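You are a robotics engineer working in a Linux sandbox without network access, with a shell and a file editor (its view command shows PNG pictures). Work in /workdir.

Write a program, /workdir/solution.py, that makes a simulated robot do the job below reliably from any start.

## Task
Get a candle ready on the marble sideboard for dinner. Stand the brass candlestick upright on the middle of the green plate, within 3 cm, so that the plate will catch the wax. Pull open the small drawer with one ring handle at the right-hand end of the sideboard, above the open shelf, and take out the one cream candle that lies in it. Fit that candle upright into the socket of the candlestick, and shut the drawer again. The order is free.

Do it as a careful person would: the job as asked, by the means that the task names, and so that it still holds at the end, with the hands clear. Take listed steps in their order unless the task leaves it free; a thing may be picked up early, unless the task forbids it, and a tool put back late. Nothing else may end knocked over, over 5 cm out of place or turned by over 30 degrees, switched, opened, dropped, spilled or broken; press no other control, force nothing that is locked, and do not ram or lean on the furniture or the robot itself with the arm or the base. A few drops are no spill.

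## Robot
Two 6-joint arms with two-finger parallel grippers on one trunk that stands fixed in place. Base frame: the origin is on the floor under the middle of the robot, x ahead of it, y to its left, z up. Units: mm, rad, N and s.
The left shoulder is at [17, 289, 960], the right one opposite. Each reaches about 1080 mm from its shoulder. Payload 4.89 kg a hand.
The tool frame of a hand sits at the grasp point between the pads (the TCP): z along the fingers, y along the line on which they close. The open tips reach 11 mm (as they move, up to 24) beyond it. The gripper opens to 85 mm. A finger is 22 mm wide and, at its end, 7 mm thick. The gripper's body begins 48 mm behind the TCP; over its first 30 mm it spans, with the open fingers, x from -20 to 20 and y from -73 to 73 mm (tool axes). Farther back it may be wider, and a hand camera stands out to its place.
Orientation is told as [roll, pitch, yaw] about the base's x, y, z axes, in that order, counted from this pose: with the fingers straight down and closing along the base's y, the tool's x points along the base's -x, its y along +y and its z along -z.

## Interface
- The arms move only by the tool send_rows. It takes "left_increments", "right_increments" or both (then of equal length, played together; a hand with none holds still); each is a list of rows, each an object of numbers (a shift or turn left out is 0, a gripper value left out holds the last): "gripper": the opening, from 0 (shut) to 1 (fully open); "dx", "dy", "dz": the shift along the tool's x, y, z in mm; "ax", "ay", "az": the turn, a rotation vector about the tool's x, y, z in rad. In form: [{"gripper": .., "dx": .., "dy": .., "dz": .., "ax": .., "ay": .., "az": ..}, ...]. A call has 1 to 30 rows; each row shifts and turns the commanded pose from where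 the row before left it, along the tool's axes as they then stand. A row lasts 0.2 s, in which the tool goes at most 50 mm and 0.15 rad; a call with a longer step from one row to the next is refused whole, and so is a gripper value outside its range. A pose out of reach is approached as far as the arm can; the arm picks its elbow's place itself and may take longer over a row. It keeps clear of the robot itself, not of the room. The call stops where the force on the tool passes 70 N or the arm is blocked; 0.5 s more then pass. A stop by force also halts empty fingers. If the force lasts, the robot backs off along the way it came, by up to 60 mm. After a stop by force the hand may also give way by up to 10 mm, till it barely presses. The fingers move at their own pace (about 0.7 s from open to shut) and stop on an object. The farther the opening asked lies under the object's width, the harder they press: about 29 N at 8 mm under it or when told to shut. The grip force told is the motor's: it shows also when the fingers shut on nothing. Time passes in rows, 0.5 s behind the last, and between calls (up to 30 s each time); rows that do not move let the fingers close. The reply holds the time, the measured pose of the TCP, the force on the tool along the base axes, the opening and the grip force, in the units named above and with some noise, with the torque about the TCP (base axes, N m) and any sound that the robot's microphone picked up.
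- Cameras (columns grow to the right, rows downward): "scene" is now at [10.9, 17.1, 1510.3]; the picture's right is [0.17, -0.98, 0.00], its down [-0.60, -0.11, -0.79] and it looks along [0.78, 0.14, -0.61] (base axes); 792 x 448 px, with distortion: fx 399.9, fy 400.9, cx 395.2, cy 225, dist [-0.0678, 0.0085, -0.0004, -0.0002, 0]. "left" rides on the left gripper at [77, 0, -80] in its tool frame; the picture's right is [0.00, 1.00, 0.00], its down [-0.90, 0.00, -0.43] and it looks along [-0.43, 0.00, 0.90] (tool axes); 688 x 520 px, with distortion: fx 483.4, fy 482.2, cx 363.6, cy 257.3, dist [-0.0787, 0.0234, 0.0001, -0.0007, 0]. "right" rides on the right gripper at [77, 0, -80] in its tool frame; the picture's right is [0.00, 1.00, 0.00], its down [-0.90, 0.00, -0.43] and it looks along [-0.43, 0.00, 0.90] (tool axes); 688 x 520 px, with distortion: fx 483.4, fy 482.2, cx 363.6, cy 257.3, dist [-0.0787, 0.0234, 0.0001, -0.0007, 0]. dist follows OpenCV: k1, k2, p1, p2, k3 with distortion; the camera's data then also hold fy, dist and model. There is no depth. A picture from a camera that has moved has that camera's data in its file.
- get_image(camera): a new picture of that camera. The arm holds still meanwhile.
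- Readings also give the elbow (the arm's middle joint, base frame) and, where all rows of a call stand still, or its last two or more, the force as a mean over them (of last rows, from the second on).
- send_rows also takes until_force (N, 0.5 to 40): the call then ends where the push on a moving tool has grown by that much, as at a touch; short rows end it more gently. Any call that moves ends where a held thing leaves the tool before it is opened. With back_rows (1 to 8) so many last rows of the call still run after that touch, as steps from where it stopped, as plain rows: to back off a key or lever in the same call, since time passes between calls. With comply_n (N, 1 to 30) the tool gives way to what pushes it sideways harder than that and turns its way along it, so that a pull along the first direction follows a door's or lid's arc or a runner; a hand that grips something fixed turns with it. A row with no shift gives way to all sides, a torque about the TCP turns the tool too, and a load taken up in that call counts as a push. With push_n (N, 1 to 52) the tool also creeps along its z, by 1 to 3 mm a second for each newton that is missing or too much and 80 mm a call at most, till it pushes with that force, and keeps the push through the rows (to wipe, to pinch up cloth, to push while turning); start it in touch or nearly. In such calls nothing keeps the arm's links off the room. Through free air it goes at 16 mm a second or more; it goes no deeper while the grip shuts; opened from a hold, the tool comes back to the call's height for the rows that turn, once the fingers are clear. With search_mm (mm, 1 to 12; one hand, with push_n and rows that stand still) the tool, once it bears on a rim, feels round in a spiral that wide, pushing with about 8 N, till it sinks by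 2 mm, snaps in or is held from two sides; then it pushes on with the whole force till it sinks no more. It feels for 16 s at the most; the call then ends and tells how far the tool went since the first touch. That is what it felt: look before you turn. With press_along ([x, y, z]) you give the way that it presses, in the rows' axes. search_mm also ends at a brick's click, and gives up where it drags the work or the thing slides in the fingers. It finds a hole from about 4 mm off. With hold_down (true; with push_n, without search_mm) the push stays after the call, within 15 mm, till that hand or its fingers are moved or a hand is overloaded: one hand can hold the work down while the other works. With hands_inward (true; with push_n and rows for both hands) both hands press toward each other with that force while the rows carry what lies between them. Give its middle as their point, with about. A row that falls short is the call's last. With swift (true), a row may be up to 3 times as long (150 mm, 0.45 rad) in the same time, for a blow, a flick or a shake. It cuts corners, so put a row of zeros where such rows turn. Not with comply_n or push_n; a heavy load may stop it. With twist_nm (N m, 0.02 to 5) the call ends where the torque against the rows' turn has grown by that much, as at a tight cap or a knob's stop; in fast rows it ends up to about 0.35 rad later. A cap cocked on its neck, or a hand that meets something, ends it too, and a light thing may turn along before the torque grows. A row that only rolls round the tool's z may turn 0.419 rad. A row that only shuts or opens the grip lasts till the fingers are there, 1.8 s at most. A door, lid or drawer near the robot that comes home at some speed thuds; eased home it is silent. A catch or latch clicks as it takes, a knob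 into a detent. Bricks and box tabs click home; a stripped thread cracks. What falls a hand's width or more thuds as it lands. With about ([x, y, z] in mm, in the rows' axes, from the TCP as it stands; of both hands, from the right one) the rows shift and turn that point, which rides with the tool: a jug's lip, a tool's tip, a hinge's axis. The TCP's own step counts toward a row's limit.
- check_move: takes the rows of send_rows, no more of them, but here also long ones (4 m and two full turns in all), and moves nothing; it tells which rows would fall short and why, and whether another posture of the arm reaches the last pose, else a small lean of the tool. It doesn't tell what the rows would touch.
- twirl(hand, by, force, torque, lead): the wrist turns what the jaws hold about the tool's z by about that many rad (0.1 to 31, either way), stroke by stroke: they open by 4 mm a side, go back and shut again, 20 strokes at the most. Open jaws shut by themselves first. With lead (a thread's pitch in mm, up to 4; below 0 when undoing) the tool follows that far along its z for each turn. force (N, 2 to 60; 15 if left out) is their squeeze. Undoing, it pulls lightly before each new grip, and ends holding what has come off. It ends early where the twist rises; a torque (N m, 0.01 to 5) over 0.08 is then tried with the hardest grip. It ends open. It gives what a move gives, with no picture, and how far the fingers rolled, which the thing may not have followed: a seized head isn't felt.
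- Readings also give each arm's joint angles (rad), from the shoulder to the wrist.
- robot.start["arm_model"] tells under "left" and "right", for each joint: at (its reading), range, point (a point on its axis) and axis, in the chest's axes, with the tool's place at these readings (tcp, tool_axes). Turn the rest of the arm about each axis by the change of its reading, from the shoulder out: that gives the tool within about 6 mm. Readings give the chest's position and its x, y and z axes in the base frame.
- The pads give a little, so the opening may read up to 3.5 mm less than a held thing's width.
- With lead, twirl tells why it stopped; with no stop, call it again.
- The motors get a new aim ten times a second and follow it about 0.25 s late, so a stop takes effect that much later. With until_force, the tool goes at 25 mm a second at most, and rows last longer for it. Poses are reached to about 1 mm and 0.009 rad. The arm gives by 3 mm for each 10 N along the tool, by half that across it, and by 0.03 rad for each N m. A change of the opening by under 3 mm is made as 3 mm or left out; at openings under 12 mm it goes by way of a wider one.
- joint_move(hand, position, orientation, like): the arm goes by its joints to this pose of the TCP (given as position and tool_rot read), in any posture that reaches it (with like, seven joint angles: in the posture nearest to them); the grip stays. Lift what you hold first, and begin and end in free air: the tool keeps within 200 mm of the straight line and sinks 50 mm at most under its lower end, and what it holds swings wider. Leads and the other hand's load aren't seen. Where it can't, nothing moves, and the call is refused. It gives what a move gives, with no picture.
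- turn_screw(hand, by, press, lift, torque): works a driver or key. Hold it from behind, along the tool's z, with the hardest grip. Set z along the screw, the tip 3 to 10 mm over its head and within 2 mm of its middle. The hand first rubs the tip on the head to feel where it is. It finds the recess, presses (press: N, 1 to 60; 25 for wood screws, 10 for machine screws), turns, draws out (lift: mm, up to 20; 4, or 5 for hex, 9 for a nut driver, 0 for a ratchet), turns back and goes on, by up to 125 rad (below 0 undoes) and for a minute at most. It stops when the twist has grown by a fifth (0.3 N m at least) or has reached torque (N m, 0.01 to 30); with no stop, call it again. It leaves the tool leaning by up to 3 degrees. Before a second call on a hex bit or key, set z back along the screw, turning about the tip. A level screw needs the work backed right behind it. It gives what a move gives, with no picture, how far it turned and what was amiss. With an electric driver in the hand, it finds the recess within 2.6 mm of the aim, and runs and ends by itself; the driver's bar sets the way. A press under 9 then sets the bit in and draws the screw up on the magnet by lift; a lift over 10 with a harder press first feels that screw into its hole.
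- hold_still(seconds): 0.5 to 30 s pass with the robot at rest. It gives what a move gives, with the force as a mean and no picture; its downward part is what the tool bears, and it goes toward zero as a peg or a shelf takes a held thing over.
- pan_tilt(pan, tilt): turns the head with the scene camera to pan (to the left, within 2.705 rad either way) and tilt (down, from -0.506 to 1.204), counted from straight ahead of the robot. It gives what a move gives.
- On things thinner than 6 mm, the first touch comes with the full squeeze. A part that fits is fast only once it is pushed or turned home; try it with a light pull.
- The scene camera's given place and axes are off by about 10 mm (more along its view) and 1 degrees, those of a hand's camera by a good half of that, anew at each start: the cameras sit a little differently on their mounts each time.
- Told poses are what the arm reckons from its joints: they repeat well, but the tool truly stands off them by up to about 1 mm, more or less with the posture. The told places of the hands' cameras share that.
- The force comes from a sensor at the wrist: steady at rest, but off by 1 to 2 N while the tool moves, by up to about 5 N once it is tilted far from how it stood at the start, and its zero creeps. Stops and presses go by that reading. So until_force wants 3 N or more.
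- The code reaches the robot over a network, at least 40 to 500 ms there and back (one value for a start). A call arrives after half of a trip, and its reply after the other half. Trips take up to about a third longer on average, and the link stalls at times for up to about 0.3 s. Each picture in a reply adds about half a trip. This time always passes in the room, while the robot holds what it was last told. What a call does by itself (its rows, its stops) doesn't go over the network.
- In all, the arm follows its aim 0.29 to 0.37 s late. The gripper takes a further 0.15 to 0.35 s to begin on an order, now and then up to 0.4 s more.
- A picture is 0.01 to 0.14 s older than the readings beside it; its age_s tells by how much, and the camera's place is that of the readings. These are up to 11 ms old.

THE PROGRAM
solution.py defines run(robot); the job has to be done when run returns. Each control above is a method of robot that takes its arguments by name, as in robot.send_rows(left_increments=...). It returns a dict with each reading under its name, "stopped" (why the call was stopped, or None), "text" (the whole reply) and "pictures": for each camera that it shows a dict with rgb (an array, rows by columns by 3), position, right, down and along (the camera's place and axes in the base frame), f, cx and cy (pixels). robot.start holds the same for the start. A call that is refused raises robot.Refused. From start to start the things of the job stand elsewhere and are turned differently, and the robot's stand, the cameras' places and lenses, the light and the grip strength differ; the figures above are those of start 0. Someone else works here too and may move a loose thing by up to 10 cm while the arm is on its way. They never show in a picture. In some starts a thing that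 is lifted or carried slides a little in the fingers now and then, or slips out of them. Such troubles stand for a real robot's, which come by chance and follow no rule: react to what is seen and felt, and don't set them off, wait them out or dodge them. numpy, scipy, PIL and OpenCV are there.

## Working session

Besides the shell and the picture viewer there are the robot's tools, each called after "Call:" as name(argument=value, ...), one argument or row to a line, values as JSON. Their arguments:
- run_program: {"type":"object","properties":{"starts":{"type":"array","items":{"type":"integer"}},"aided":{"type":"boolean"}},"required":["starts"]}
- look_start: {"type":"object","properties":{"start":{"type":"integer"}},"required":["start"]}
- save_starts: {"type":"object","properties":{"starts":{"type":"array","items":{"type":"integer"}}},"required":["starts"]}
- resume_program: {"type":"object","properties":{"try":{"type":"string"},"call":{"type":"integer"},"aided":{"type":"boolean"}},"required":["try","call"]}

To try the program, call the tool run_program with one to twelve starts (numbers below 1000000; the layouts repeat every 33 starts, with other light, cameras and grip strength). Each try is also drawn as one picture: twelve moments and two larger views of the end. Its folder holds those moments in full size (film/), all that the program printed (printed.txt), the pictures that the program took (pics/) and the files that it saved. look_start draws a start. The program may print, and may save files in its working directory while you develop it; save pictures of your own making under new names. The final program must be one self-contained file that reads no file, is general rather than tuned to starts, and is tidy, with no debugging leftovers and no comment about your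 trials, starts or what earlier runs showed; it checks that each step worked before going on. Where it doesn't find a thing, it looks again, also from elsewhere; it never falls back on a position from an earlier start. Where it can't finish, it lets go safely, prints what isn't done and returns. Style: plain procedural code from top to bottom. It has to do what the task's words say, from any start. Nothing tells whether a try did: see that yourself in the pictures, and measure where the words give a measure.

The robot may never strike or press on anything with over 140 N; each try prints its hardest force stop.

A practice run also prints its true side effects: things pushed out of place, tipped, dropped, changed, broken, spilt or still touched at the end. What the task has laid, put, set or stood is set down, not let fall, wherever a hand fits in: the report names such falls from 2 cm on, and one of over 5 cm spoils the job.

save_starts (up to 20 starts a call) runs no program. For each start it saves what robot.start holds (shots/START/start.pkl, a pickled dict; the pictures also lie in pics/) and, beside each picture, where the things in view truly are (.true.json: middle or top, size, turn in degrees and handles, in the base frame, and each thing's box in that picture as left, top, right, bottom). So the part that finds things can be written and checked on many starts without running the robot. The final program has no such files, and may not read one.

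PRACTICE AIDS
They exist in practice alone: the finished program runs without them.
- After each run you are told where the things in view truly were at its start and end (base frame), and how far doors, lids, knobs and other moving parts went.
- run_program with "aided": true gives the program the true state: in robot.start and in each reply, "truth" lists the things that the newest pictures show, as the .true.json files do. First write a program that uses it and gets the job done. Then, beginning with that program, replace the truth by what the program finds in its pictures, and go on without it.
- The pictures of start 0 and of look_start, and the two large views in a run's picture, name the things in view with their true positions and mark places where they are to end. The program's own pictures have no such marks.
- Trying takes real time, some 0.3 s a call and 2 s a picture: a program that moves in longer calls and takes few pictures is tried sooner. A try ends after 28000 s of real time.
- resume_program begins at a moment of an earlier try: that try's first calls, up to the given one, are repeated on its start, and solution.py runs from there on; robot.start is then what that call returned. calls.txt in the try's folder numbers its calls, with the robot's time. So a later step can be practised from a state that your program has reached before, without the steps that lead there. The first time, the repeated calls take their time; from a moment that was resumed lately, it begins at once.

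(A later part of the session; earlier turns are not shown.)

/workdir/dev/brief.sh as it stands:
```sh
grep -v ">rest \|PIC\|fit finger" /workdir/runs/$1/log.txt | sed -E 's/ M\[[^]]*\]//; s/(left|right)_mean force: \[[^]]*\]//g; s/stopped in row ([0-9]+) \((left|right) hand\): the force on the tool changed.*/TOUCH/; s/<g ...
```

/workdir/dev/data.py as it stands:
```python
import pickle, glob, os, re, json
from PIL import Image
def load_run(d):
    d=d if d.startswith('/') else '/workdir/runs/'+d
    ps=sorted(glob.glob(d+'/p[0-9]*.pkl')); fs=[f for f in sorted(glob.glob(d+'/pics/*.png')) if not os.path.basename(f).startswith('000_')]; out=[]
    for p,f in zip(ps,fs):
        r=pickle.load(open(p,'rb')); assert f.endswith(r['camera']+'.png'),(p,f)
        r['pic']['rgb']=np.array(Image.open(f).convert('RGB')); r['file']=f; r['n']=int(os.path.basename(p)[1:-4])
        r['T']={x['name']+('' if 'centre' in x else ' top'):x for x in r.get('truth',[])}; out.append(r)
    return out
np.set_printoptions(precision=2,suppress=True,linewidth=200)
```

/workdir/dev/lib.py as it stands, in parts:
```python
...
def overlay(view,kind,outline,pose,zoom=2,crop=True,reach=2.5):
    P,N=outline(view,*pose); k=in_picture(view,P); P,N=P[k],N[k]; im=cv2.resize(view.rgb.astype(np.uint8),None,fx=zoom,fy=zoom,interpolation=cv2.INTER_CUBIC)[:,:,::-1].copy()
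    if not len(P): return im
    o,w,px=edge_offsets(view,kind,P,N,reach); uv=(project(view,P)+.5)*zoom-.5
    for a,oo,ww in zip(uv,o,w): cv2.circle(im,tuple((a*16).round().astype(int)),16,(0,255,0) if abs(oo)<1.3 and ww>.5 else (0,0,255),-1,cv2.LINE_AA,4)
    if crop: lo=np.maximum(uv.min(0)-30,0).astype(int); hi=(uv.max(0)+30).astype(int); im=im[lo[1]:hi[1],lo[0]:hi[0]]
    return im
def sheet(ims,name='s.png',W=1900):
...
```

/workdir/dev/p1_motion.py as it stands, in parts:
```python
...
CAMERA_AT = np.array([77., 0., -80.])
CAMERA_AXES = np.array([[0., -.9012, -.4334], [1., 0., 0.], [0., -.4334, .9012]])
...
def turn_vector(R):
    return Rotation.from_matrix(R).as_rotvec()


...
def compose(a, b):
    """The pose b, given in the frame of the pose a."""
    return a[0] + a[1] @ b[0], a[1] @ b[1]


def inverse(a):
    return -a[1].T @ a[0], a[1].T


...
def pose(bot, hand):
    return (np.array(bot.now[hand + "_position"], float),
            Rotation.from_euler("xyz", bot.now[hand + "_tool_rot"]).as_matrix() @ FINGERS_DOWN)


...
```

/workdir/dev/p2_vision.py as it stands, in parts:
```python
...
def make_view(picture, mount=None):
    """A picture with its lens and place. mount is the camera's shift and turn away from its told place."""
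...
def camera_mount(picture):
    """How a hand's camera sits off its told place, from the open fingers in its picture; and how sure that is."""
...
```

```bash
cd /workdir; for d in runs/02[0-3]_start*; do n=$(basename $d); echo -n "$n: "; sh dev/brief.sh $n 200 | grep -E "fit ring|open_drawer>set_fingers|shut_drawer>move.*TOUCH" | sed -e 's/open_drawer>set_fingers/G/; s/shut_drawer>move/S/; s/{.*//; s/F\[[^]]*\]//; s/op[0-9.\/]*//; s/   # fit //' | tr '\n' '|' | cut -c1-330; echo; done
```

```text
020_start64: ring 0.78 [633.02 426.63 835.44] err |ring 0.86 [635.98 431.48 832.49] err |60 G t111 l [625.8, 420.9, 838.7]     |63 G t121 l [343.3, 138.6, 865.3]     |

020_start65: ring 0.78 [ 751.74 -195.27  833.41] err |ring 0.91 [ 753.25 -194.71  832.61] err |53 G t109 r [739.9, -195.3, 838.1]     |56 G t119 r [340.7, -195.0, 864.1]     |115 S t254 r [737.1, -125.0, 847.8]   |ring 0.85 [ 752.9  -194.66  832.7 ] err |

020_start66: ring 0.77 [ 700.33 -195.21  833.15] err |ring 0.86 [ 703.13 -194.82  832.13] err |58 G t120 r [688.5, -195.6, 838.7]     |61 G t130 r [287.6, -195.3, 865.5]     |125 S t266 r [686.8, -124.6, 846.7]   |ring 0.84 [ 702.5  -194.87  832.13] err |

020_start68: ring 0.81 [ 799.12 -196.58  832.7 ] err |ring 0.9 [ 803.86 -195.63  831.34] err |82 G t174 r [789.9, -195.6, 837.3]     |85 G t185 r [390.4, -195.6, 864.7]     |140 S t323 r [786.4, -125.9, 846.8]   |ring 0.9 [ 802.86 -195.6   831.29] err |

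020_start75: ring 0.8 [ 748.   -146.99  832.42] err |ring 0.88 [ 753.29 -145.5   830.33] err |46 G t90 r [738.6, -145.2, 837.5]     |49 G t100 r [340.3, -145.5, 865.5]     |104 S t234 r [736.3, -76.6, 847.8]   |ring 0.86 [ 752.59 -145.4   830.33] err |

020_start79: ring 0.8 [ 801.77 -144.92  831.16] err |ring 0.85 [ 803.04 -144.69  832.5 ] err |50 G t106 r [788.4, -144.4, 837.2]     |53 G t116 r [388.8, -144.7, 864.4]     |108 S t252 r [787.1, -73.3, 848.0]   |ring 0.88 [ 802.24 -144.93  832.24] err |

020_start81: ring 0.83 [668.35 459.07 835.89] err |ring 0.88 [672.69 464.95 832.57] err |53 G t117 l [661.4, 455.7, 838.8]     |56 G t128 l [378.5, 173.8, 863.8]     |122 S t283 l [610.8, 501.5, 847.7]   |ring 0.9 [671.79 464.12 832.49] err |

020_start82: ring 0.81 [599.19 389.54 833.05] err |ring 0.85 [601.46 393.22 831.92] err |53 G t114 l [590.5, 385.8, 838.7]     |56 G t124 l [308.3, 103.2, 863.7]     |113 S t268 l [539.6, 431.9, 847.7]   |ring 0.86 [600.49 392.73 832.02] err |

020_start84: ring 0.76 [ 750.84 -144.03  830.95] err |ring 0.88 [ 752.52 -144.03  831.87] err |47 G t98 r [738.9, -144.6, 837.3]     |50 G t109 r [338.5, -145.0, 864.1]     |115 S t256 r [736.2, -73.6, 844.9]   |ring 0.86 [ 751.5  -143.94  832.11] err |

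020_start92: ring 0.83 [ 744.41 -195.05  835.46] err |ring 0.88 [ 752.59 -195.3   832.03] err |50 G t101 r [739.0, -194.7, 838.3]     |53 G t111 r [340.0, -194.8, 864.4]     |111 S t247 r [736.7, -126.7, 847.0]   |ring 0.89 [ 751.64 -195.09  831.93] err |

020_start93: ring 0.82 [594.02 390.2  834.84] err |ring 0.89 [599.3  396.29 831.65] err |80 G t155 l [590.3, 385.6, 838.3]     |83 G t165 l [308.4, 103.2, 862.3]     |144 S t316 l [537.1, 434.3, 847.6]   |ring 0.9 [598.86 396.05 831.59] err |

020_start94: ring 0.8 [ 746.75 -147.59  835.41] err |ring 0.84 [ 752.28 -146.61  831.72] err |51 G t112 r [737.8, -145.3, 837.6]     |54 G t122 r [339.3, -145.3, 863.4]     |111 S t261 r [736.5, -77.4, 847.4]   |ring 0.84 [ 751.5  -146.31  831.82] err |

021_start100: ring 0.8 [ 699.05 -195.02  832.62] err |ring 0.89 [ 701.69 -194.87  832.31] err |66 G t164 r [688.1, -194.7, 838.3]     |69 G t175 r [287.1, -195.0, 863.7]     |124 S t322 r [686.5, -126.4, 848.0]   |ring 0.85 [ 701.77 -194.61  832.4 ] err |

021_start102: ring 0.82 [ 747.9  -243.36  832.78] err |ring 0.88 [ 752.9  -243.89  831.72] err |50 G t110 r [739.4, -244.3, 838.2]     |53 G t121 r [338.3, -244.7, 862.7]     |108 S t266 r [736.4, -176.9, 847.4]   |ring 0.9 [ 752.22 -243.61  831.82] err |

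021_start104: ring 0.8 [ 750.2  -246.38  833.25] err |ring 0.85 [ 753.31 -246.35  832.54] err |57 G t115 r [740.1, -245.2, 838.4]     |60 G t125 r [340.8, -245.0, 863.5]     |116 S t270 r [736.6, -178.4, 847.3]   |ring 0.84 [ 752.41 -246.17  832.35] err |

021_start106: ring 0.82 [ 748.82 -195.5   835.53] err |ring 0.89 [ 753.49 -195.55  833.09] err |65 G t147 r [739.7, -194.6, 838.0]     |68 G t158 r [341.3, -194.4, 864.6]     |121 S t301 r [737.1, -125.3, 847.5]   |ring 0.86 [ 752.94 -195.46  833.09] err |

021_start120: ring 0.8 [663.25 317.73 835.28] err |ring 0.9 [668.65 323.86 831.83] err |62 G t151 l [660.0, 313.3, 838.9]     |65 G t162 l [377.5, 31.5, 865.5]     |122 S t331 l [606.3, 364.3, 846.3]   |ring 0.88 [668.18 323.08 831.93] err |

021_start122: ring 0.77 [629.76 424.44 835.36] err |ring 0.88 [635.6  429.27 832.23] err |51 G t111 l [625.0, 420.0, 838.4]     |54 G t122 l [341.9, 136.6, 864.6]     |108 S t266 l [575.4, 466.8, 847.7]   |ring 0.88 [634.79 428.9  832.04] err |

021_start126: ring 0.77 [597.18 393.77 831.19] err |ring 0.88 [598.66 395.51 832.38] err |137 G t240 l [588.5, 384.4, 839.0]     |140 G t251 l [306.4, 101.8, 868.0]     |205 S t403 l [538.1, 433.3, 846.2]   |ring 0.86 [598.17 395.21 832.49] err |

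021_start130: ring 0.77 [632.48 428.72 831.12] err |ring 0.91 [634.02 430.28 832.15] err |60 G t113 l [624.2, 420.1, 838.3]     |63 G t124 l [341.4, 136.9, 865.6]     |125 S t264 l [572.7, 469.4, 847.6]   |ring 0.86 [633.85 429.76 832.07] err |

021_start147: ring 0.78 [665.25 460.01 834.85] err |ring 0.85 [669.57 465.18 831.2 ] err |60 G t126 l [658.8, 454.5, 838.4]     |63 G t137 l [377.5, 172.3, 866.1]     |119 S t281 l [607.9, 505.2, 847.5]   |ring 0.88 [669.4  464.58 831.21] err |

021_start148: ring 0.82 [598.81 394.96 831.  ] err |ring 0.85 [599.82 396.38 832.45] err |59 G t113 l [590.5, 385.6, 838.4]     |62 G t123 l [307.7, 102.5, 865.6]     |134 S t287 l [536.7, 434.8, 846.9]   |ring 0.85 [599.6  395.85 832.07] err |

021_start64: ring 0.78 [634.15 427.68 832.97] err |ring 0.9 [636.07 431.07 832.38] err |53 G t107 l [625.8, 420.7, 838.3]     |56 G t117 l [343.8, 138.8, 867.3]     |116 S t257 l [573.8, 468.3, 848.0]   |ring 0.9 [635.52 430.73 832.36] err |

021_start97: ring 0.83 [631.34 426.66 833.08] err |ring 0.9 [634.09 428.99 832.93] err |53 G t108 l [624.5, 419.9, 838.5]     |56 G t118 l [341.9, 137.3, 865.1]     |151 S t315 l [573.9, 468.2, 848.6]   |ring 0.89 [633.31 428.44 832.94] err |

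022_start101: ring 0.81 [ 796.73 -195.65  835.65] err |ring 0.9 [ 802.72 -195.54  832.36] err |75 G t186 r [788.4, -195.4, 838.8]     |78 G t197 r [388.1, -195.5, 866.3]     |134 S t352 r [786.7, -126.9, 848.2]   |ring 0.86 [ 802.   -195.57  832.18] err |

022_start103: ring 0.83 [ 799.34 -195.43  832.93] err |ring 0.91 [ 803.04 -195.39  832.17] err |50 G t116 r [790.1, -195.6, 838.3]     |53 G t127 r [388.9, -194.9, 863.7]     |109 S t280 r [787.6, -127.1, 847.6]   |ring 0.85 [ 802.59 -195.45  832.32] err |

022_start105: ring 0.81 [ 698.62 -147.23  835.43] err |ring 0.9 [ 703.65 -145.46  831.88] err |65 G t133 r [689.9, -144.9, 838.4]     |68 G t144 r [290.1, -145.1, 863.5]     |123 S t279 r [686.5, -78.6, 848.0]   |ring 0.85 [ 703.03 -145.35  831.91] err |

022_start107: ring 0.83 [ 748.44 -195.91  833.18] err |ring 0.89 [ 752.58 -194.96  832.  ] err |50 G t114 r [739.9, -195.0, 837.6]     |53 G t125 r [339.8, -195.0, 862.4]     |136 S t324 r [736.8, -124.8, 846.8]   |ring 0.86 [ 751.85 -194.99  832.05] err |

022_start109: ring 0.81 [ 745.03 -196.37  835.55] err |ring 0.89 [ 752.34 -195.57  831.99] err |51 G t114 r [739.7, -195.1, 838.4]     |54 G t125 r [340.5, -194.8, 863.4]     |109 S t260 r [737.0, -125.9, 847.8]   |ring 0.86 [ 751.52 -195.49  832.12] err |

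022_start110: ring 0.83 [ 696.86 -145.14  835.74] err |ring 0.88 [ 703.93 -144.53  832.09] err |51 G t112 r [690.3, -144.8, 838.6]     |54 G t122 r [290.7, -144.8, 863.8]     |113 S t256 r [687.0, -75.8, 847.9]   |ring 0.85 [ 703.5  -144.34  831.97] err |

022_start111: ring 0.8 [ 751.32 -245.75  831.08] err |ring 0.92 [ 753.34 -246.21  832.75] err |57 G t124 r [739.2, -245.5, 837.7]     |60 G t134 r [338.7, -245.2, 863.2]     |117 S t278 r [736.8, -177.0, 847.6]   |ring 0.9 [ 752.31 -246.41  832.78] err |

022_start113: ring 0.83 [ 695.71 -197.3   835.71] err |ring 0.86 [ 703.09 -196.67  831.8 ] err |50 G t107 r [688.5, -195.2, 838.0]     |53 G t116 r [288.3, -195.3, 864.6]     |106 S t255 r [686.3, -124.9, 847.6]   |ring 0.88 [ 702.34 -196.41  831.58] err |

022_start116: ring 0.83 [ 745.84 -194.92  835.71] err |ring 0.88 [ 753.59 -195.05  831.84] err |50 G t101 r [740.2, -194.1, 839.3]     |53 G t111 r [340.9, -194.6, 865.4]     |125 S t273 r [736.5, -124.7, 847.4]   |ring 0.83 [ 752.58 -194.85  831.86] err |

022_start118: ring 0.8 [ 751.78 -195.94  831.03] err |ring 0.85 [ 753.29 -196.09  831.61] err |50 G t109 r [740.5, -195.4, 837.8]     |53 G t119 r [341.5, -195.2, 864.9]     |108 S t263 r [737.0, -127.8, 847.4]   |ring 0.83 [ 752.79 -195.93  831.66] err |

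022_start153: ring 0.81 [669.04 322.87 832.67] err |ring 0.89 [671.41 326.22 832.12] err |52 G t108 l [661.7, 315.4, 839.0]     |55 G t118 l [380.1, 33.0, 864.1]     |116 S t268 l [607.5, 364.6, 848.3]   |ring 0.86 [671.19 325.65 831.82] err |

022_start159: ring 0.8 [596.78 390.81 833.62] err |ring 0.88 [598.92 394.75 832.77] err |59 G t116 l [589.6, 384.4, 838.6]     |62 G t126 l [307.2, 101.7, 865.7]     |128 S t280 l [538.3, 433.2, 849.4]   |ring 0.86 [598.64 394.17 832.52] err |

023_start123: ring 0.81 [ 697.93 -196.59  832.7 ] err |ring 0.89 [ 702.91 -196.33  832.12] err |65 G t137 r [688.3, -195.2, 837.7]     |68 G t147 r [287.8, -195.3, 865.2]     |121 S t282 r [686.9, -127.0, 847.5]   |ring 0.9 [ 702.43 -196.    832.  ] err |

023_start124: ring 0.83 [ 745.57 -146.45  835.31] err |ring 0.88 [ 752.18 -145.05  831.77] err |50 G t106 r [739.3, -145.2, 838.8]     |53 G t117 r [339.1, -145.0, 865.8]     |108 S t254 r [736.8, -74.7, 848.5]   |ring 0.89 [ 751.3  -145.09  831.55] err |

023_start127: ring 0.8 [ 746.09 -145.28  835.35] err |ring 0.89 [ 752.53 -144.76  832.38] err |66 G t164 r [738.5, -145.2, 837.4]     |69 G t176 r [338.8, -145.1, 864.9]     |124 S t330 r [737.0, -75.3, 847.5]   |ring 0.88 [ 751.88 -144.9   832.3 ] err |

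023_start128: ring 0.78 [ 747.58 -195.5   832.68] err |ring 0.9 [ 753.97 -195.12  831.08] err |72 G t169 r [740.1, -195.2, 839.2]     |75 G t180 r [340.7, -194.9, 865.4]     |133 S t341 r [736.8, -125.3, 846.7]   |ring 0.88 [ 753.63 -195.02  831.16] err |

023_start129: ring 0.82 [ 747.84 -147.57  835.8 ] err |ring 0.91 [ 753.15 -146.91  832.82] err |51 G t107 r [739.0, -146.0, 838.2]     |54 G t117 r [338.7, -145.4, 865.5]     |110 S t260 r [737.4, -79.0, 848.4]   |ring 0.86 [ 752.74 -147.08  832.88] err |

023_start131: ring 0.81 [ 748.92 -193.98  832.71] err |ring 0.88 [ 753.57 -194.63  831.56] err |50 G t105 r [739.7, -194.6, 837.9]     |53 G t115 r [340.2, -194.9, 866.6]     |117 S t262 r [736.4, -126.0, 847.6]   |ring 0.85 [ 753.13 -194.58  831.49] err |

023_start132: ring 0.8 [ 702.09 -194.41  831.42] err |ring 0.85 [ 703.38 -195.67  832.72] err |51 G t110 r [689.9, -194.9, 837.9]     |54 G t121 r [290.1, -195.3, 863.4]     |109 S t258 r [686.4, -127.2, 848.6]   |ring 0.86 [ 702.85 -195.77  832.37] err |

023_start145: ring 0.77 [ 802.84 -145.54  831.27] err |ring 0.89 [ 803.53 -146.03  832.32] err |46 G t98 r [790.1, -145.4, 838.0]     |49 G t107 r [389.9, -144.8, 865.7]     |123 S t269 r [787.2, -75.9, 848.0]   |ring 0.85 [ 802.99 -146.02  832.06] err |

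023_start150: ring 0.78 [ 748.75 -145.83  835.46] err |ring 0.89 [ 753.24 -145.34  833.09] err |47 G t97 r [740.4, -145.5, 837.1]     |50 G t107 r [339.6, -145.1, 862.3]     |112 S t257 r [737.5, -71.7, 846.8]   |ring 0.83 [ 752.47 -145.19  832.83] err |

023_start152: ring 0.8 [ 696.52 -144.8   835.22] err |ring 0.9 [ 703.88 -144.97  831.9 ] err |57 G t122 r [690.0, -145.2, 838.6]     |60 G t132 r [291.7, -145.3, 866.0]     |115 S t283 r [686.7, -75.4, 847.9]   |ring 0.86 [ 703.4  -144.87  831.99] err |

023_start154: ring 0.82 [ 745.44 -195.57  835.53] err |ring 0.86 [ 752.42 -194.5   832.12] err |57 G t140 r [739.0, -195.2, 838.0]     |60 G t151 r [340.1, -195.3, 864.9]     |115 S t311 r [736.6, -127.3, 847.7]   |ring 0.84 [ 751.95 -194.72  831.94] err |

023_start158: ring 0.82 [ 754.95 -196.52  828.63] err |ring 0.88 [ 757.52 -196.92  831.94] err |50 G t103 r [740.1, -196.1, 840.3]     |53 G t113 r [345.1, -195.9, 865.3]     |116 S t260 r [736.7, -126.3, 847.5]   |121 S t280 r [736.7, -127.1, 847.7]   |126 S t301 r [736.8, -127.0, 846.6]   |
```

```bash
cd /workdir; cat dev/lib.py | head -80; cat dev/devlog.py | head -120; grep -n "mount\|finger" runs/023_start158/log.txt | head -20
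```

```text
exec(open('/workdir/dev/p1_motion.py').read()); exec(open('/workdir/dev/p2_vision.py').read()); exec(open('/workdir/dev/p3_find.py').read()); exec(open('/workdir/dev/data.py').read())
def overlay(view,kind,outline,pose,zoom=2,crop=True,reach=2.5):
    P,N=outline(view,*pose); k=in_picture(view,P); P,N=P[k],N[k]; im=cv2.resize(view.rgb.astype(np.uint8),None,fx=zoom,fy=zoom,interpolation=cv2.INTER_CUBIC)[:,:,::-1].copy()
    if not len(P): return im
    o,w,px=edge_offsets(view,kind,P,N,reach); uv=(project(view,P)+.5)*zoom-.5
    for a,oo,ww in zip(uv,o,w): cv2.circle(im,tuple((a*16).round().astype(int)),16,(0,255,0) if abs(oo)<1.3 and ww>.5 else (0,0,255),-1,cv2.LINE_AA,4)
    if crop: lo=np.maximum(uv.min(0)-30,0).astype(int); hi=(uv.max(0)+30).astype(int); im=im[lo[1]:hi[1],lo[0]:hi[0]]
    return im
def sheet(ims,name='s.png',W=1900):
    rows=[[]]
    for im in ims:
        if sum(i.shape[1] for i in rows[-1])+im.shape[1]>W and rows[-1]: rows.append([])
        rows[-1].append(im)
    out=[]
    for r in rows:
        h=max(i.shape[0] for i in r); a=np.hstack([np.pad(i,((0,h-i.shape[0]),(0,0),(0,0))) for i in r]); out.append(np.pad(a,((0,4),(0,max(0,W-a.shape[1])),(0,0)))[:,:W])
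    cv2.imwrite('/workdir/dev/'+name,np.vstack(out))
def mounts(Rs):
    M={}
    for r in Rs:
        if r['camera']!='scene' and r['camera'] not in M and 'view_from' in r['who']: M[r['camera']]=camera_mount(r['pic'])[0]
    return M

_fit=fit; Q=[]
def fit(*a,**k):
    r=_fit(*a,**k); Q.append(round(r[1],2)); return r

import pickle as _pickle, time as _time
class _Logged:
    def __init__(s, robot):
        s._r = robot; s.start = robot.start; s.Refused = robot.Refused; s.n = 0; s.h = 'left'; s.f = open('log.txt', 'w'); s.truth = {}; s.last = dict(robot.start); s._truth(robot.start)
    def _truth(s, r):
        for x in r.get('truth', []): s.truth[x['name'] + ('' if 'centre' in x else ' top')] = x
    def __getattr__(s, name):
        def call(**kw):
            import traceback
            who = '>'.join(f.name for f in traceback.extract_stack()[:-1] if f.filename.endswith('solution.py') and f.name not in ('run', '_run', 'send', 'follow', '<module>'))
            r = getattr(s._r, name)(**kw); s.n += 1; s._truth(r); s.last.update(r)
            if name == 'get_image':
                d = {k: v for k, v in s.last.items() if k not in ('pictures', 'arm_model')}; d['who'] = who; d['camera'] = kw['camera']; d['pic'] = {k: v for k, v in r['pictures'][kw['camera']].items() if k != 'rgb'}
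                _pickle.dump(d, open('p%03d.pkl' % s.n, 'wb')); s.f.write('%d %s PIC %s\n' % (s.n, who, kw['camera']))
            else:
                h = 'left' if 'left_increments' in kw else 'right' if 'right_increments' in kw else getattr(s, 'h', 'left'); s.h = h
                base = set(l.split(':')[0] for l in s.start['text'].split('\n'))
                extra = [l for l in r['text'].split('\n') if l.split(':')[0] not in base and 'joints allow' not in l]
                s.f.write('%d %s t%.0f %s %s F%s M%s op%s/%s %s %s\n' % (s.n, who, r['t'], h[0], r[h + '_position'], r[h + '_ft_force'], r[h + '_moment'], r[h + '_opening'], r[h + '_grip_force'], {k: v for k, v in kw.items() if 'incr' not in k} or '', ' '.join(extra)))
            s.f.flush(); return r
        return call
def log(*a):
    with np.printoptions(precision=2, suppress=True, linewidth=200): _LOG.f.write('   # ' + ' '.join(str(round(x, 2)) if isinstance(x, float) else str(x) for x in a) + '\n'); _LOG.f.flush()
_run = run
def run(robot):
    global _LOG
    _LOG = _Logged(robot); t = _time.process_time(); _run(_LOG); log('cpu', _time.process_time() - t)
_fit = fit
def fit(views, kind, outline, pose, *a, **k):
    r = _fit(views, kind, outline, pose, *a, **k); nm = outline.__name__.replace('_outline', ''); T = _LOG.truth; e = ''
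    p, R = r[0]
    key = {'stick': 'brass candlestick', 'clear_stick': 'brass candlestick', 'plate': 'side plate', 'candle': 'spare candle', 'butt': 'spare candle'}.get(nm)
    if key in T: e = p + R[:, 2] * {'stick': 76, 'clear_stick': 76, 'plate': 10}.get(nm, 178) - T[key]['centre']
    log('fit', nm, round(r[1], 2), p, 'err', e)
    return r
1:   # fit finger 0.92 [ 505.72 -258.69 1225.81] err 
3:   # fit finger 0.88 [ 364.66  132.75 1284.99] err 
13:   # fit finger 0.94 [ 543.26 -235.91 1105.48] err 
29:   # fit finger 1.0 [ 823.68  114.05 1170.73] err 
42:27 stand_stick>take_stick>set_fingers t57 l [948.0, 85.5, 1018.7] F[-2.2, 3.7, 3.1] M[0.11, 0.32, -0.21] op26.4/27.5  left_mean force: [-1.77, 3.31, 3.08] right_mean force: [0.3, 0.08, 0.5]
53:37 stand_stick>carry_stick>back_away>set_fingers t76 l [880.0, -165.3, 1025.4] F[-1.3, 3.1, 2.4] M[0.02, 0.29, -0.22] op84.8/0.0  left_mean force: [-1.2, 3.18, 1.56] right_mean force: [-0.28, 0.78, 0.82]
69:50 open_drawer>set_fingers t103 r [740.1, -196.1, 840.3] F[-16.1, 0.5, 4.8] M[0.31, 0.21, 0.31] op55.6/27.4  left_mean force: [-0.09, 0.18, -0.04] right_mean force: [-12.68, 2.5, 4.11]
72:53 open_drawer>set_fingers t113 r [345.1, -195.9, 865.3] F[0.3, 0.4, 0.9] M[-0.06, 0.09, -0.04] op75.2/0.0  left_mean force: [-0.29, 0.24, -0.05] right_mean force: [0.35, 0.38, 0.7]
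91:67 fit_candle>take_candle>set_fingers t135 r [667.9, -235.2, 822.2] F[-0.2, 0.6, 1.3] M[-0.07, 0.18, -0.05] op23.6/27.9  left_mean force: [0.06, 0.31, 0.03] right_mean force: [-0.12, 0.58, 1.06]
152:106 fit_candle>back_away>set_fingers t212 r [868.4, -177.4, 1212.3] F[-3.4, 3.7, 0.5] M[-0.18, 0.0, -0.79] op85.2/0.1  left_mean force: [1.45, 2.38, -0.11] right_mean force: [-3.31, 3.61, 0.33]
```

```bash
cd /workdir; cat dev/data.py; cat > dev/t158.py <<'E'
exec(open('/workdir/dev/lib.py').read())
import sys
Rs=load_run(sys.argv[1])
ims=[]
for r in Rs:
    if r['camera']=='right' and r['right_opening']>84:
        m,q=camera_mount(r['pic'])
        print(r['who'][-50:], round(q,2), m[0].round(2), np.degrees(turn_vector(m[1])).round(2))
        v=make_view(r['pic'],m); tool=compose((make_view(r['pic']).at,make_view(r['pic']).axes),inverse((CAMERA_AT,CAMERA_AXES)))
        ims.append(overlay(v,dark,finger_outline,tool,zoom=1.4,crop=False))
sheet(ims[:6])
E
python3 dev/t158.py 023_start158
```

```text
import pickle, glob, os, re, json
from PIL import Image
def load_run(d):
    d=d if d.startswith('/') else '/workdir/runs/'+d
    ps=sorted(glob.glob(d+'/p[0-9]*.pkl')); fs=[f for f in sorted(glob.glob(d+'/pics/*.png')) if not os.path.basename(f).startswith('000_')]; out=[]
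    for p,f in zip(ps,fs):
        r=pickle.load(open(p,'rb')); assert f.endswith(r['camera']+'.png'),(p,f)
        r['pic']['rgb']=np.array(Image.open(f).convert('RGB')); r['file']=f; r['n']=int(os.path.basename(p)[1:-4])
        r['T']={x['name']+('' if 'centre' in x else ' top'):x for x in r.get('truth',[])}; out.append(r)
    return out
np.set_printoptions(precision=2,suppress=True,linewidth=200)
survey><genexpr>>views_of>look 0.94 [ -0.81  -0.95 -13.31] [ 0.25 -0.06  0.26]
stand_stick>find><genexpr>>views_of>look 0.95 [ -0.8   -0.94 -13.29] [ 0.26 -0.06  0.27]
stand_stick>look 0.95 [ -0.75  -0.95 -13.29] [ 0.25 -0.08  0.26]
stand_stick>carry_stick><genexpr>>views_of>look 0.84 [ -0.55  -0.92 -13.27] [ 0.27 -0.16  0.31]
stand_stick>find><genexpr>>views_of>look 1.0 [ -0.63  -0.96 -13.29] [ 0.24 -0.12  0.3 ]
stand_stick>look 0.99 [ -0.65  -0.95 -13.3 ] [ 0.25 -0.11  0.3 ]
open_drawer>look_at_ring>look 0.66 [ -0.89  -1.5  -13.15] [-0.07 -0.03  0.23]
fit_candle>find_candle>views_of>look 0.91 [ -0.82  -0.94 -13.42] [ 0.26 -0.06  0.25]
```

View /workdir/dev/s.png

```text
read_image /workdir/dev/s.png failed: ret.returncode=1, ret.stderr=b'convert: the picture is 1900x4392 pixels; each side may be at most 4096\n'
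```

```bash
cd /workdir; sed -i 's/zoom=1.4,crop=False))/zoom=2.6,crop=False)[500:])/; s/sheet(ims\[:6\])/sheet(ims[4:5]+ims[6:7])/' dev/t158.py; python3 dev/t158.py 023_start158 >/dev/null
```

```text
(no output)
```

View /workdir/dev/s.png

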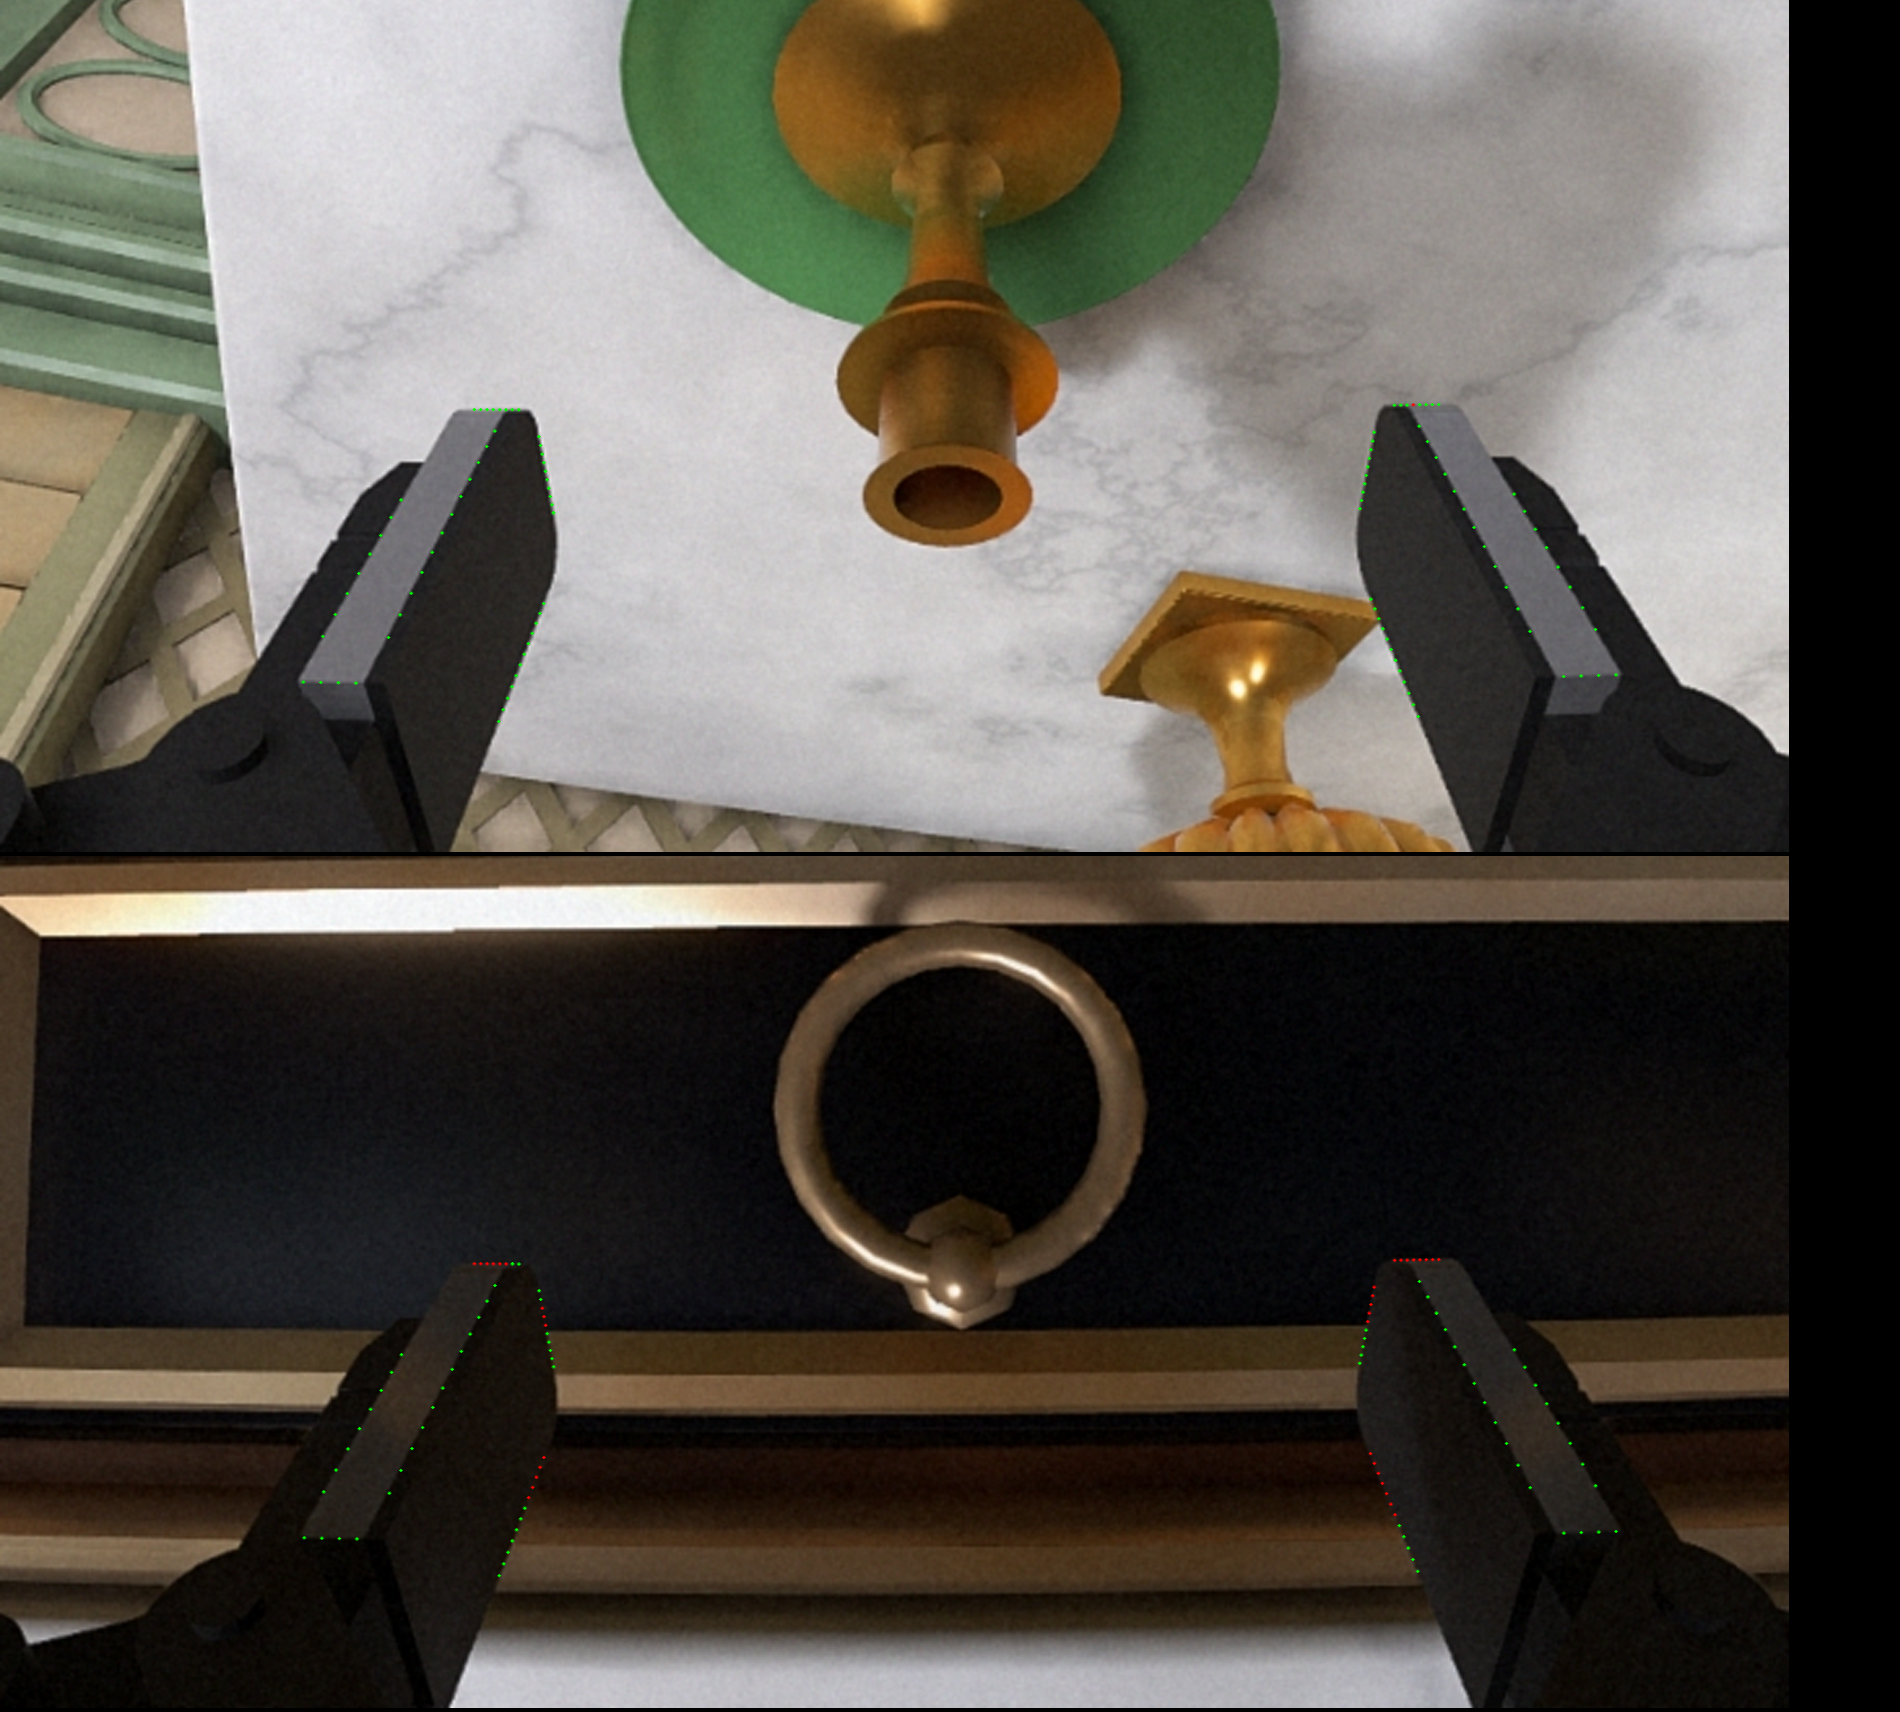

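```bash
cd /workdir; cat > dev/tcam.py <<'E'
exec(open('/workdir/dev/lib.py').read())
for d in sorted(glob.glob('/workdir/runs/0[12]*_start*')):
    out={}
    for p in sorted(glob.glob(d+'/p[0-9]*.pkl')):
        r=pickle.load(open(p,'rb'))
        if 'camera' not in r or r['camera']=='scene' or r['camera'] in out: continue
        h=r['camera']; b=Record(now=r); T=pose(b,h); pic=r['pic']
        A=np.column_stack([pic['right'],pic['down'],pic['along']])
        c=compose(inverse(T),(np.array(pic['position']),A))
        out[h]=(c[0].round(1), np.degrees(turn_vector(CAMERA_AXES.T@c[1])).round(1), round(pic['f']))
    print(os.path.basename(d), *[f'{h[0]} {v[0]} {v[1]} {v[2]}' for h,v in sorted(out.items())])
E
python3 dev/tcam.py | tail -75
```

```text
016_start50 l [ 76.5  -1.4 -79.6] [0.2 0.1 0. ] 483 r [ 76.6  -0.9 -79.4] [0.1 0.1 0.1] 483
016_start52 l [ 76.1  -1.3 -79.3] [ 0.2 -0.   0. ] 483 r [ 76.4   0.  -79.7] [ 0.3 -0.1  0. ] 483
016_start53 l [ 77.    1.8 -79.6] [ 0.2 -0.   0. ] 483 r [ 77.3   0.9 -80.1] [ 0.1 -0.   0.1] 483
016_start55 l [ 77.5   1.6 -80.2] [ 0.2 -0.1 -0. ] 483 r [ 77.4   0.8 -80.2] [ 0.2 -0.   0. ] 483
016_start57 l [ 77.4  -1.3 -79.6] [ 0.2 -0.  -0. ] 483 r [ 78.5  -0.7 -78.7] [ 0.2 -0.   0. ] 483
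016_start58 l [ 78.7  -0.7 -79.8] [0.  0.2 0. ] 483 r [ 77.4  -0.6 -80.1] [0.1 0.1 0.1] 483
016_start59 l [ 76.4  -0.7 -78.4] [0.2 0.1 0.1] 483 r [ 76.3   0.3 -79.7] [0.2 0.1 0. ] 483
016_start60 l [ 78.2   0.7 -80.3] [ 0.2  0.1 -0.1] 483 r [ 77.3   0.6 -80.2] [ 0.2  0.  -0.1] 483
016_start61 l [ 75.5   0.6 -78.9] [ 0.1 -0.  -0. ] 483 r [ 76.5   0.4 -79.6] [ 0.2 -0.  -0.1] 483
016_start62 l [ 76.6   1.5 -79.9] [ 0.2  0.1 -0. ] 483 r [ 77.    0.6 -79.8] [ 0.3  0.1 -0. ] 483
016_start63 l [ 75.5   0.5 -79.1] [ 0.2 -0.1 -0.1] 483 r [ 76.5   0.4 -79.6] [ 0.2 -0.  -0.1] 483
017_start0 l [ 77.9  -1.4 -79.9] [0.  0.1 0.1] 483 r [ 77.3  -0.5 -80.1] [-0.   0.  -0.1] 483
017_start1 l [ 76.3   1.6 -79.6] [ 0.3 -0.  -0. ] 483 r [ 76.9   0.9 -79.6] [0.2 0.  0. ] 483
017_start10 l [ 76.2  -1.3 -79.4] [ 0.2  0.  -0.1] 483 r [ 76.7  -0.1 -79.4] [ 0.3 -0.  -0. ] 483
017_start2 l [ 77.6  -1.3 -79.9] [0.1 0.  0.1] 483 r [ 77.   -0.9 -80. ] [0.1 0.1 0. ] 483
017_start5 l [ 75.9  -1.1 -79.8] [ 0.2 -0.   0. ] 483 r [ 76.5  -0.4 -79.6] [0.3 0.  0. ] 483
017_start8 l [ 78.    2.1 -79.8] [ 0.1  0.1 -0. ] 483 r [ 77.7   0.5 -80.4] [ 0.2 -0.  -0. ] 483
018_start11 l [ 76.7   1.4 -79.4] [0.2 0.1 0. ] 483 r [ 77.    0.7 -79.9] [0.2 0.1 0.1] 483
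018_start13 l [ 75.8  -0.4 -79.3] [ 0.2 -0.1 -0.1] 483 r [ 76.5   0.  -79.6] [ 0.2 -0.1 -0.1] 483
018_start3 l [ 78.2   0.1 -79.9] [ 0.2 -0.   0. ] 483 r [ 77.5  -0.6 -80.1] [ 0.2  0.1 -0. ] 483
018_start4 l [ 77.5   1.1 -79.7] [ 0.2  0.1 -0.1] 483 r [ 77.3   0.2 -80.1] [ 0.2  0.2 -0.1] 483
018_start6 l [ 75.8  -1.4 -79.3] [ 0.1 -0.   0.1] 483 r [ 76.3  -0.2 -79.7] [0.1 0.  0.1] 483
018_start7 l [ 75.8   1.6 -79. ] [ 0.2 -0.   0.1] 483 r [ 77.    1.  -79.8] [ 0.2 -0.1  0.1] 483
019_start3 l [ 78.3  -0.1 -80. ] [0.2 0.  0. ] 483 r [ 77.5  -0.3 -80.4] [0.2 0.  0. ] 483
019_start4 l [ 77.2   1.5 -79.9] [ 0.3  0.1 -0. ] 483 r [ 77.4   0.4 -80. ] [0.2 0.2 0. ] 483
019_start6 l [ 75.8  -1.5 -79.2] [0.2 0.  0. ] 483 r [ 75.9  -0.2 -79.5] [0.2 0.  0.1] 483
019_start7 l [ 76.    1.7 -79.5] [ 0.2 -0.1  0.1] 483 r [ 76.9   1.1 -80.1] [ 0.3 -0.   0.1] 483
020_start64 l [ 76.1   0.4 -79.6] [ 0.2 -0.1 -0. ] 483 r [ 76.6   0.1 -79.6] [ 0.2  0.  -0. ] 483
020_start65 l [ 76.1   1.9 -77.9] [ 0.1 -0.  -0. ] 483 r [ 77.3   1.  -80. ] [ 0.2 -0.   0.1] 483
020_start66 l [ 77.    1.7 -79.7] [ 0.2  0.2 -0.1] 483 r [ 77.1   0.5 -80.1] [ 0.2  0.1 -0. ] 483
020_start68 l [ 75.5  -0.4 -79.1] [0.1 0.  0. ] 483 r [ 76.4   0.2 -79.5] [ 0.2 -0.  -0. ] 483
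020_start75 l [ 76.8  -1.4 -78.8] [ 0.2  0.  -0.1] 483 r [ 76.3  -0.5 -79.3] [ 0.2 -0.  -0.1] 483
020_start79 l [ 78.8  -0.9 -79.8] [ 0.2  0.  -0. ] 483 r [ 77.7  -0.6 -80.2] [ 0.2  0.  -0. ] 483
020_start81 l [ 76.   -1.3 -79.4] [ 0.1 -0.   0. ] 483 r [ 76.4  -0.6 -79.5] [0.1 0.  0. ] 483
020_start82 l [ 77.8  -2.  -79.9] [ 0.1 -0.1  0.1] 483 r [ 77.1  -0.7 -79.9] [ 0.2 -0.1  0. ] 483
020_start84 l [ 77.    1.9 -79.5] [ 0.2  0.  -0. ] 483 r [ 77.1   0.9 -80. ] [0.3 0.1 0.1] 483
020_start92 l [ 78.8  -0.6 -80.1] [ 0.2  0.  -0. ] 483 r [ 77.6  -0.5 -79.9] [ 0.2  0.1 -0. ] 483
020_start93 l [ 76.8   0.9 -79.6] [0.3 0.1 0. ] 483 r [ 77.    0.4 -79.6] [0.3 0.1 0.1] 483
020_start94 l [ 78.5  -0.3 -80. ] [ 0.1 -0.2  0.1] 483 r [ 77.4  -0.7 -80.1] [ 0.1 -0.2  0. ] 483
021_start100 l [ 78.5   1.2 -79.8] [ 0.2 -0.  -0. ] 483 r [ 77.8   0.6 -80.1] [ 0.1 -0.1 -0. ] 483
021_start102 l [ 76.8   1.5 -79.7] [0.2 0.1 0.1] 483 r [ 77.1   0.6 -79.9] [0.2 0.  0. ] 483
021_start104 l [ 77.3  -1.4 -79.9] [ 0.2 -0.1  0. ] 483 r [ 76.8  -0.5 -79.8] [ 0.2 -0.2 -0.1] 483
021_start106 l [ 78.1  -1.7 -79.9] [ 0.2 -0.  -0. ] 483 r [ 77.2  -1.  -79.9] [ 0.2 -0.1 -0. ] 483
021_start120 l [ 78.3   1.4 -80.2] [0.2 0.  0.1] 483 r [ 77.4   0.6 -80.3] [ 0.2 -0.1  0. ] 483
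021_start122 l [ 78.   -1.1 -80. ] [ 0.2  0.1 -0.1] 483 r [ 77.   -0.5 -80.2] [ 0.2 -0.  -0. ] 483
021_start126 l [ 77.7   1.2 -80.2] [ 0.1 -0.1  0. ] 483 r [ 77.6   0.8 -80. ] [ 0.1 -0.1  0.1] 483
021_start130 l [ 78.4  -0.1 -80.7] [ 0.2  0.1 -0. ] 483 r [ 77.6   0.1 -79.9] [ 0.3  0.1 -0. ] 483
021_start147 l [ 78.   -0.1 -80.1] [ 0.3  0.1 -0. ] 483 r [ 77.5  -0.6 -79.9] [ 0.2  0.1 -0. ] 483
021_start148 l [ 75.8   1.  -79. ] [0.1 0.  0. ] 483 r [ 76.7   0.6 -79.5] [ 0.1 -0.1  0.1] 483
021_start64 l [ 75.9   0.3 -79.5] [ 0.2 -0.  -0. ] 483 r [ 76.9   0.4 -79.7] [ 0.2 -0.1 -0.1] 483
021_start97 l [ 78.6  -0.4 -80.5] [0.2 0.1 0. ] 483 r [ 77.6  -0.1 -79.9] [ 0.1  0.  -0. ] 483
022_start101 l [ 78.6  -0.3 -80.6] [ 0.2  0.1 -0.1] 483 r [ 77.9  -0.2 -80.2] [ 0.1 -0.  -0.1] 483
022_start103 l [ 78.8   0.9 -80.3] [ 0.2  0.1 -0.1] 483 r [ 78.1  -0.2 -80. ] [ 0.2  0.1 -0.1] 483
022_start105 l [ 75.8  -1.1 -79.2] [ 0.2 -0.  -0.1] 483 r [ 76.2  -0.2 -79.6] [ 0.2 -0.  -0.1] 483
022_start107 l [ 78.7   0.9 -80.1] [ 0.2  0.  -0. ] 483 r [ 77.7  -0.1 -80.3] [ 0.2  0.1 -0. ] 483
022_start109 l [ 78.4  -0.2 -80.4] [ 0.2 -0.1  0. ] 483 r [ 77.7  -0.3 -79.8] [ 0.2 -0.   0. ] 483
022_start110 l [ 75.8   0.5 -79.3] [0.2 0.1 0. ] 483 r [ 76.5   0.5 -79.9] [ 0.2 -0.1  0. ] 483
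022_start111 l [ 78.   -1.8 -80.1] [0.2 0.1 0. ] 483 r [ 77.4  -0.9 -79.8] [ 0.2  0.1 -0. ] 483
022_start113 l [ 76.8  -1.8 -79.7] [ 0.2 -0.2  0. ] 483 r [ 76.4  -0.8 -79.6] [ 0.3 -0.1  0.1] 483
022_start116 l [ 77.1  -2.2 -79.7] [ 0.3 -0.  -0.1] 483 r [ 76.6  -0.9 -79.7] [ 0.3  0.1 -0.1] 483
022_start118 l [ 78.   -0.9 -80.1] [ 0.3 -0.  -0. ] 483 r [ 77.2  -0.6 -79.9] [ 0.2  0.  -0. ] 483
022_start153 l [ 75.8   0.6 -79.1] [0.2 0.  0.1] 483 r [ 76.3   0.4 -79.6] [0.2 0.1 0. ] 483
022_start159 l [ 77.6   1.2 -79.9] [ 0.2 -0.   0. ] 483 r [ 77.3   0.7 -80.3] [ 0.2  0.  -0. ] 483
023_start123 l [ 77.7  -1.5 -80. ] [ 0.2 -0.  -0.1] 483 r [ 77.2  -0.9 -79.9] [ 0.2  0.  -0.1] 483
023_start124 l [ 77.9   1.5 -79.7] [ 0.2 -0.   0. ] 483 r [ 77.6   0.4 -79.9] [ 0.2 -0.  -0. ] 483
023_start127 l [ 78.6   0.3 -80.1] [ 0.2  0.1 -0.1] 483 r [ 77.9  -0.3 -79.8] [ 0.2  0.2 -0.1] 483
023_start128 l [ 75.2  -0.3 -79.1] [ 0.3 -0.  -0.1] 483 r [ 76.1   0.2 -79.3] [ 0.3 -0.  -0. ] 483
023_start129 l [ 77.7  -1.2 -78.1] [ 0.2 -0.1  0. ] 483 r [ 77.5  -0.7 -80.4] [ 0.2  0.1 -0. ] 483
023_start131 l [ 75.3  -0.3 -79.4] [ 0.3  0.1 -0.1] 483 r [ 76.3   0.2 -79.5] [ 0.3  0.  -0. ] 483
023_start132 l [ 76.1  -1.8 -79.5] [ 0.2 -0.   0. ] 483 r [ 76.6  -0.8 -79.6] [ 0.1 -0.   0. ] 483
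023_start145 l [ 77.5  -1.1 -80.6] [0.2 0.  0. ] 483 r [ 78.   -0.2 -79.2] [ 0.2 -0.  -0. ] 483
023_start150 l [ 77.8   1.5 -79.9] [ 0.2 -0.  -0. ] 483 r [ 77.4   0.4 -80. ] [0.2 0.  0. ] 483
023_start152 l [ 75.3  -0.1 -79.4] [ 0.2  0.1 -0. ] 483 r [ 76.6   0.3 -79.5] [ 0.2  0.  -0. ] 483
023_start154 l [ 77.2   2.2 -80. ] [0.3 0.1 0.1] 483 r [ 77.5   0.8 -80.1] [ 0.2  0.  -0. ] 483
023_start158 l [ 76.6  -1.3 -79.3] [ 0.1 -0.  -0. ] 483 r [ 74.8  -0.6 -76.4] [ 0.2 -0.   0.1] 483
```

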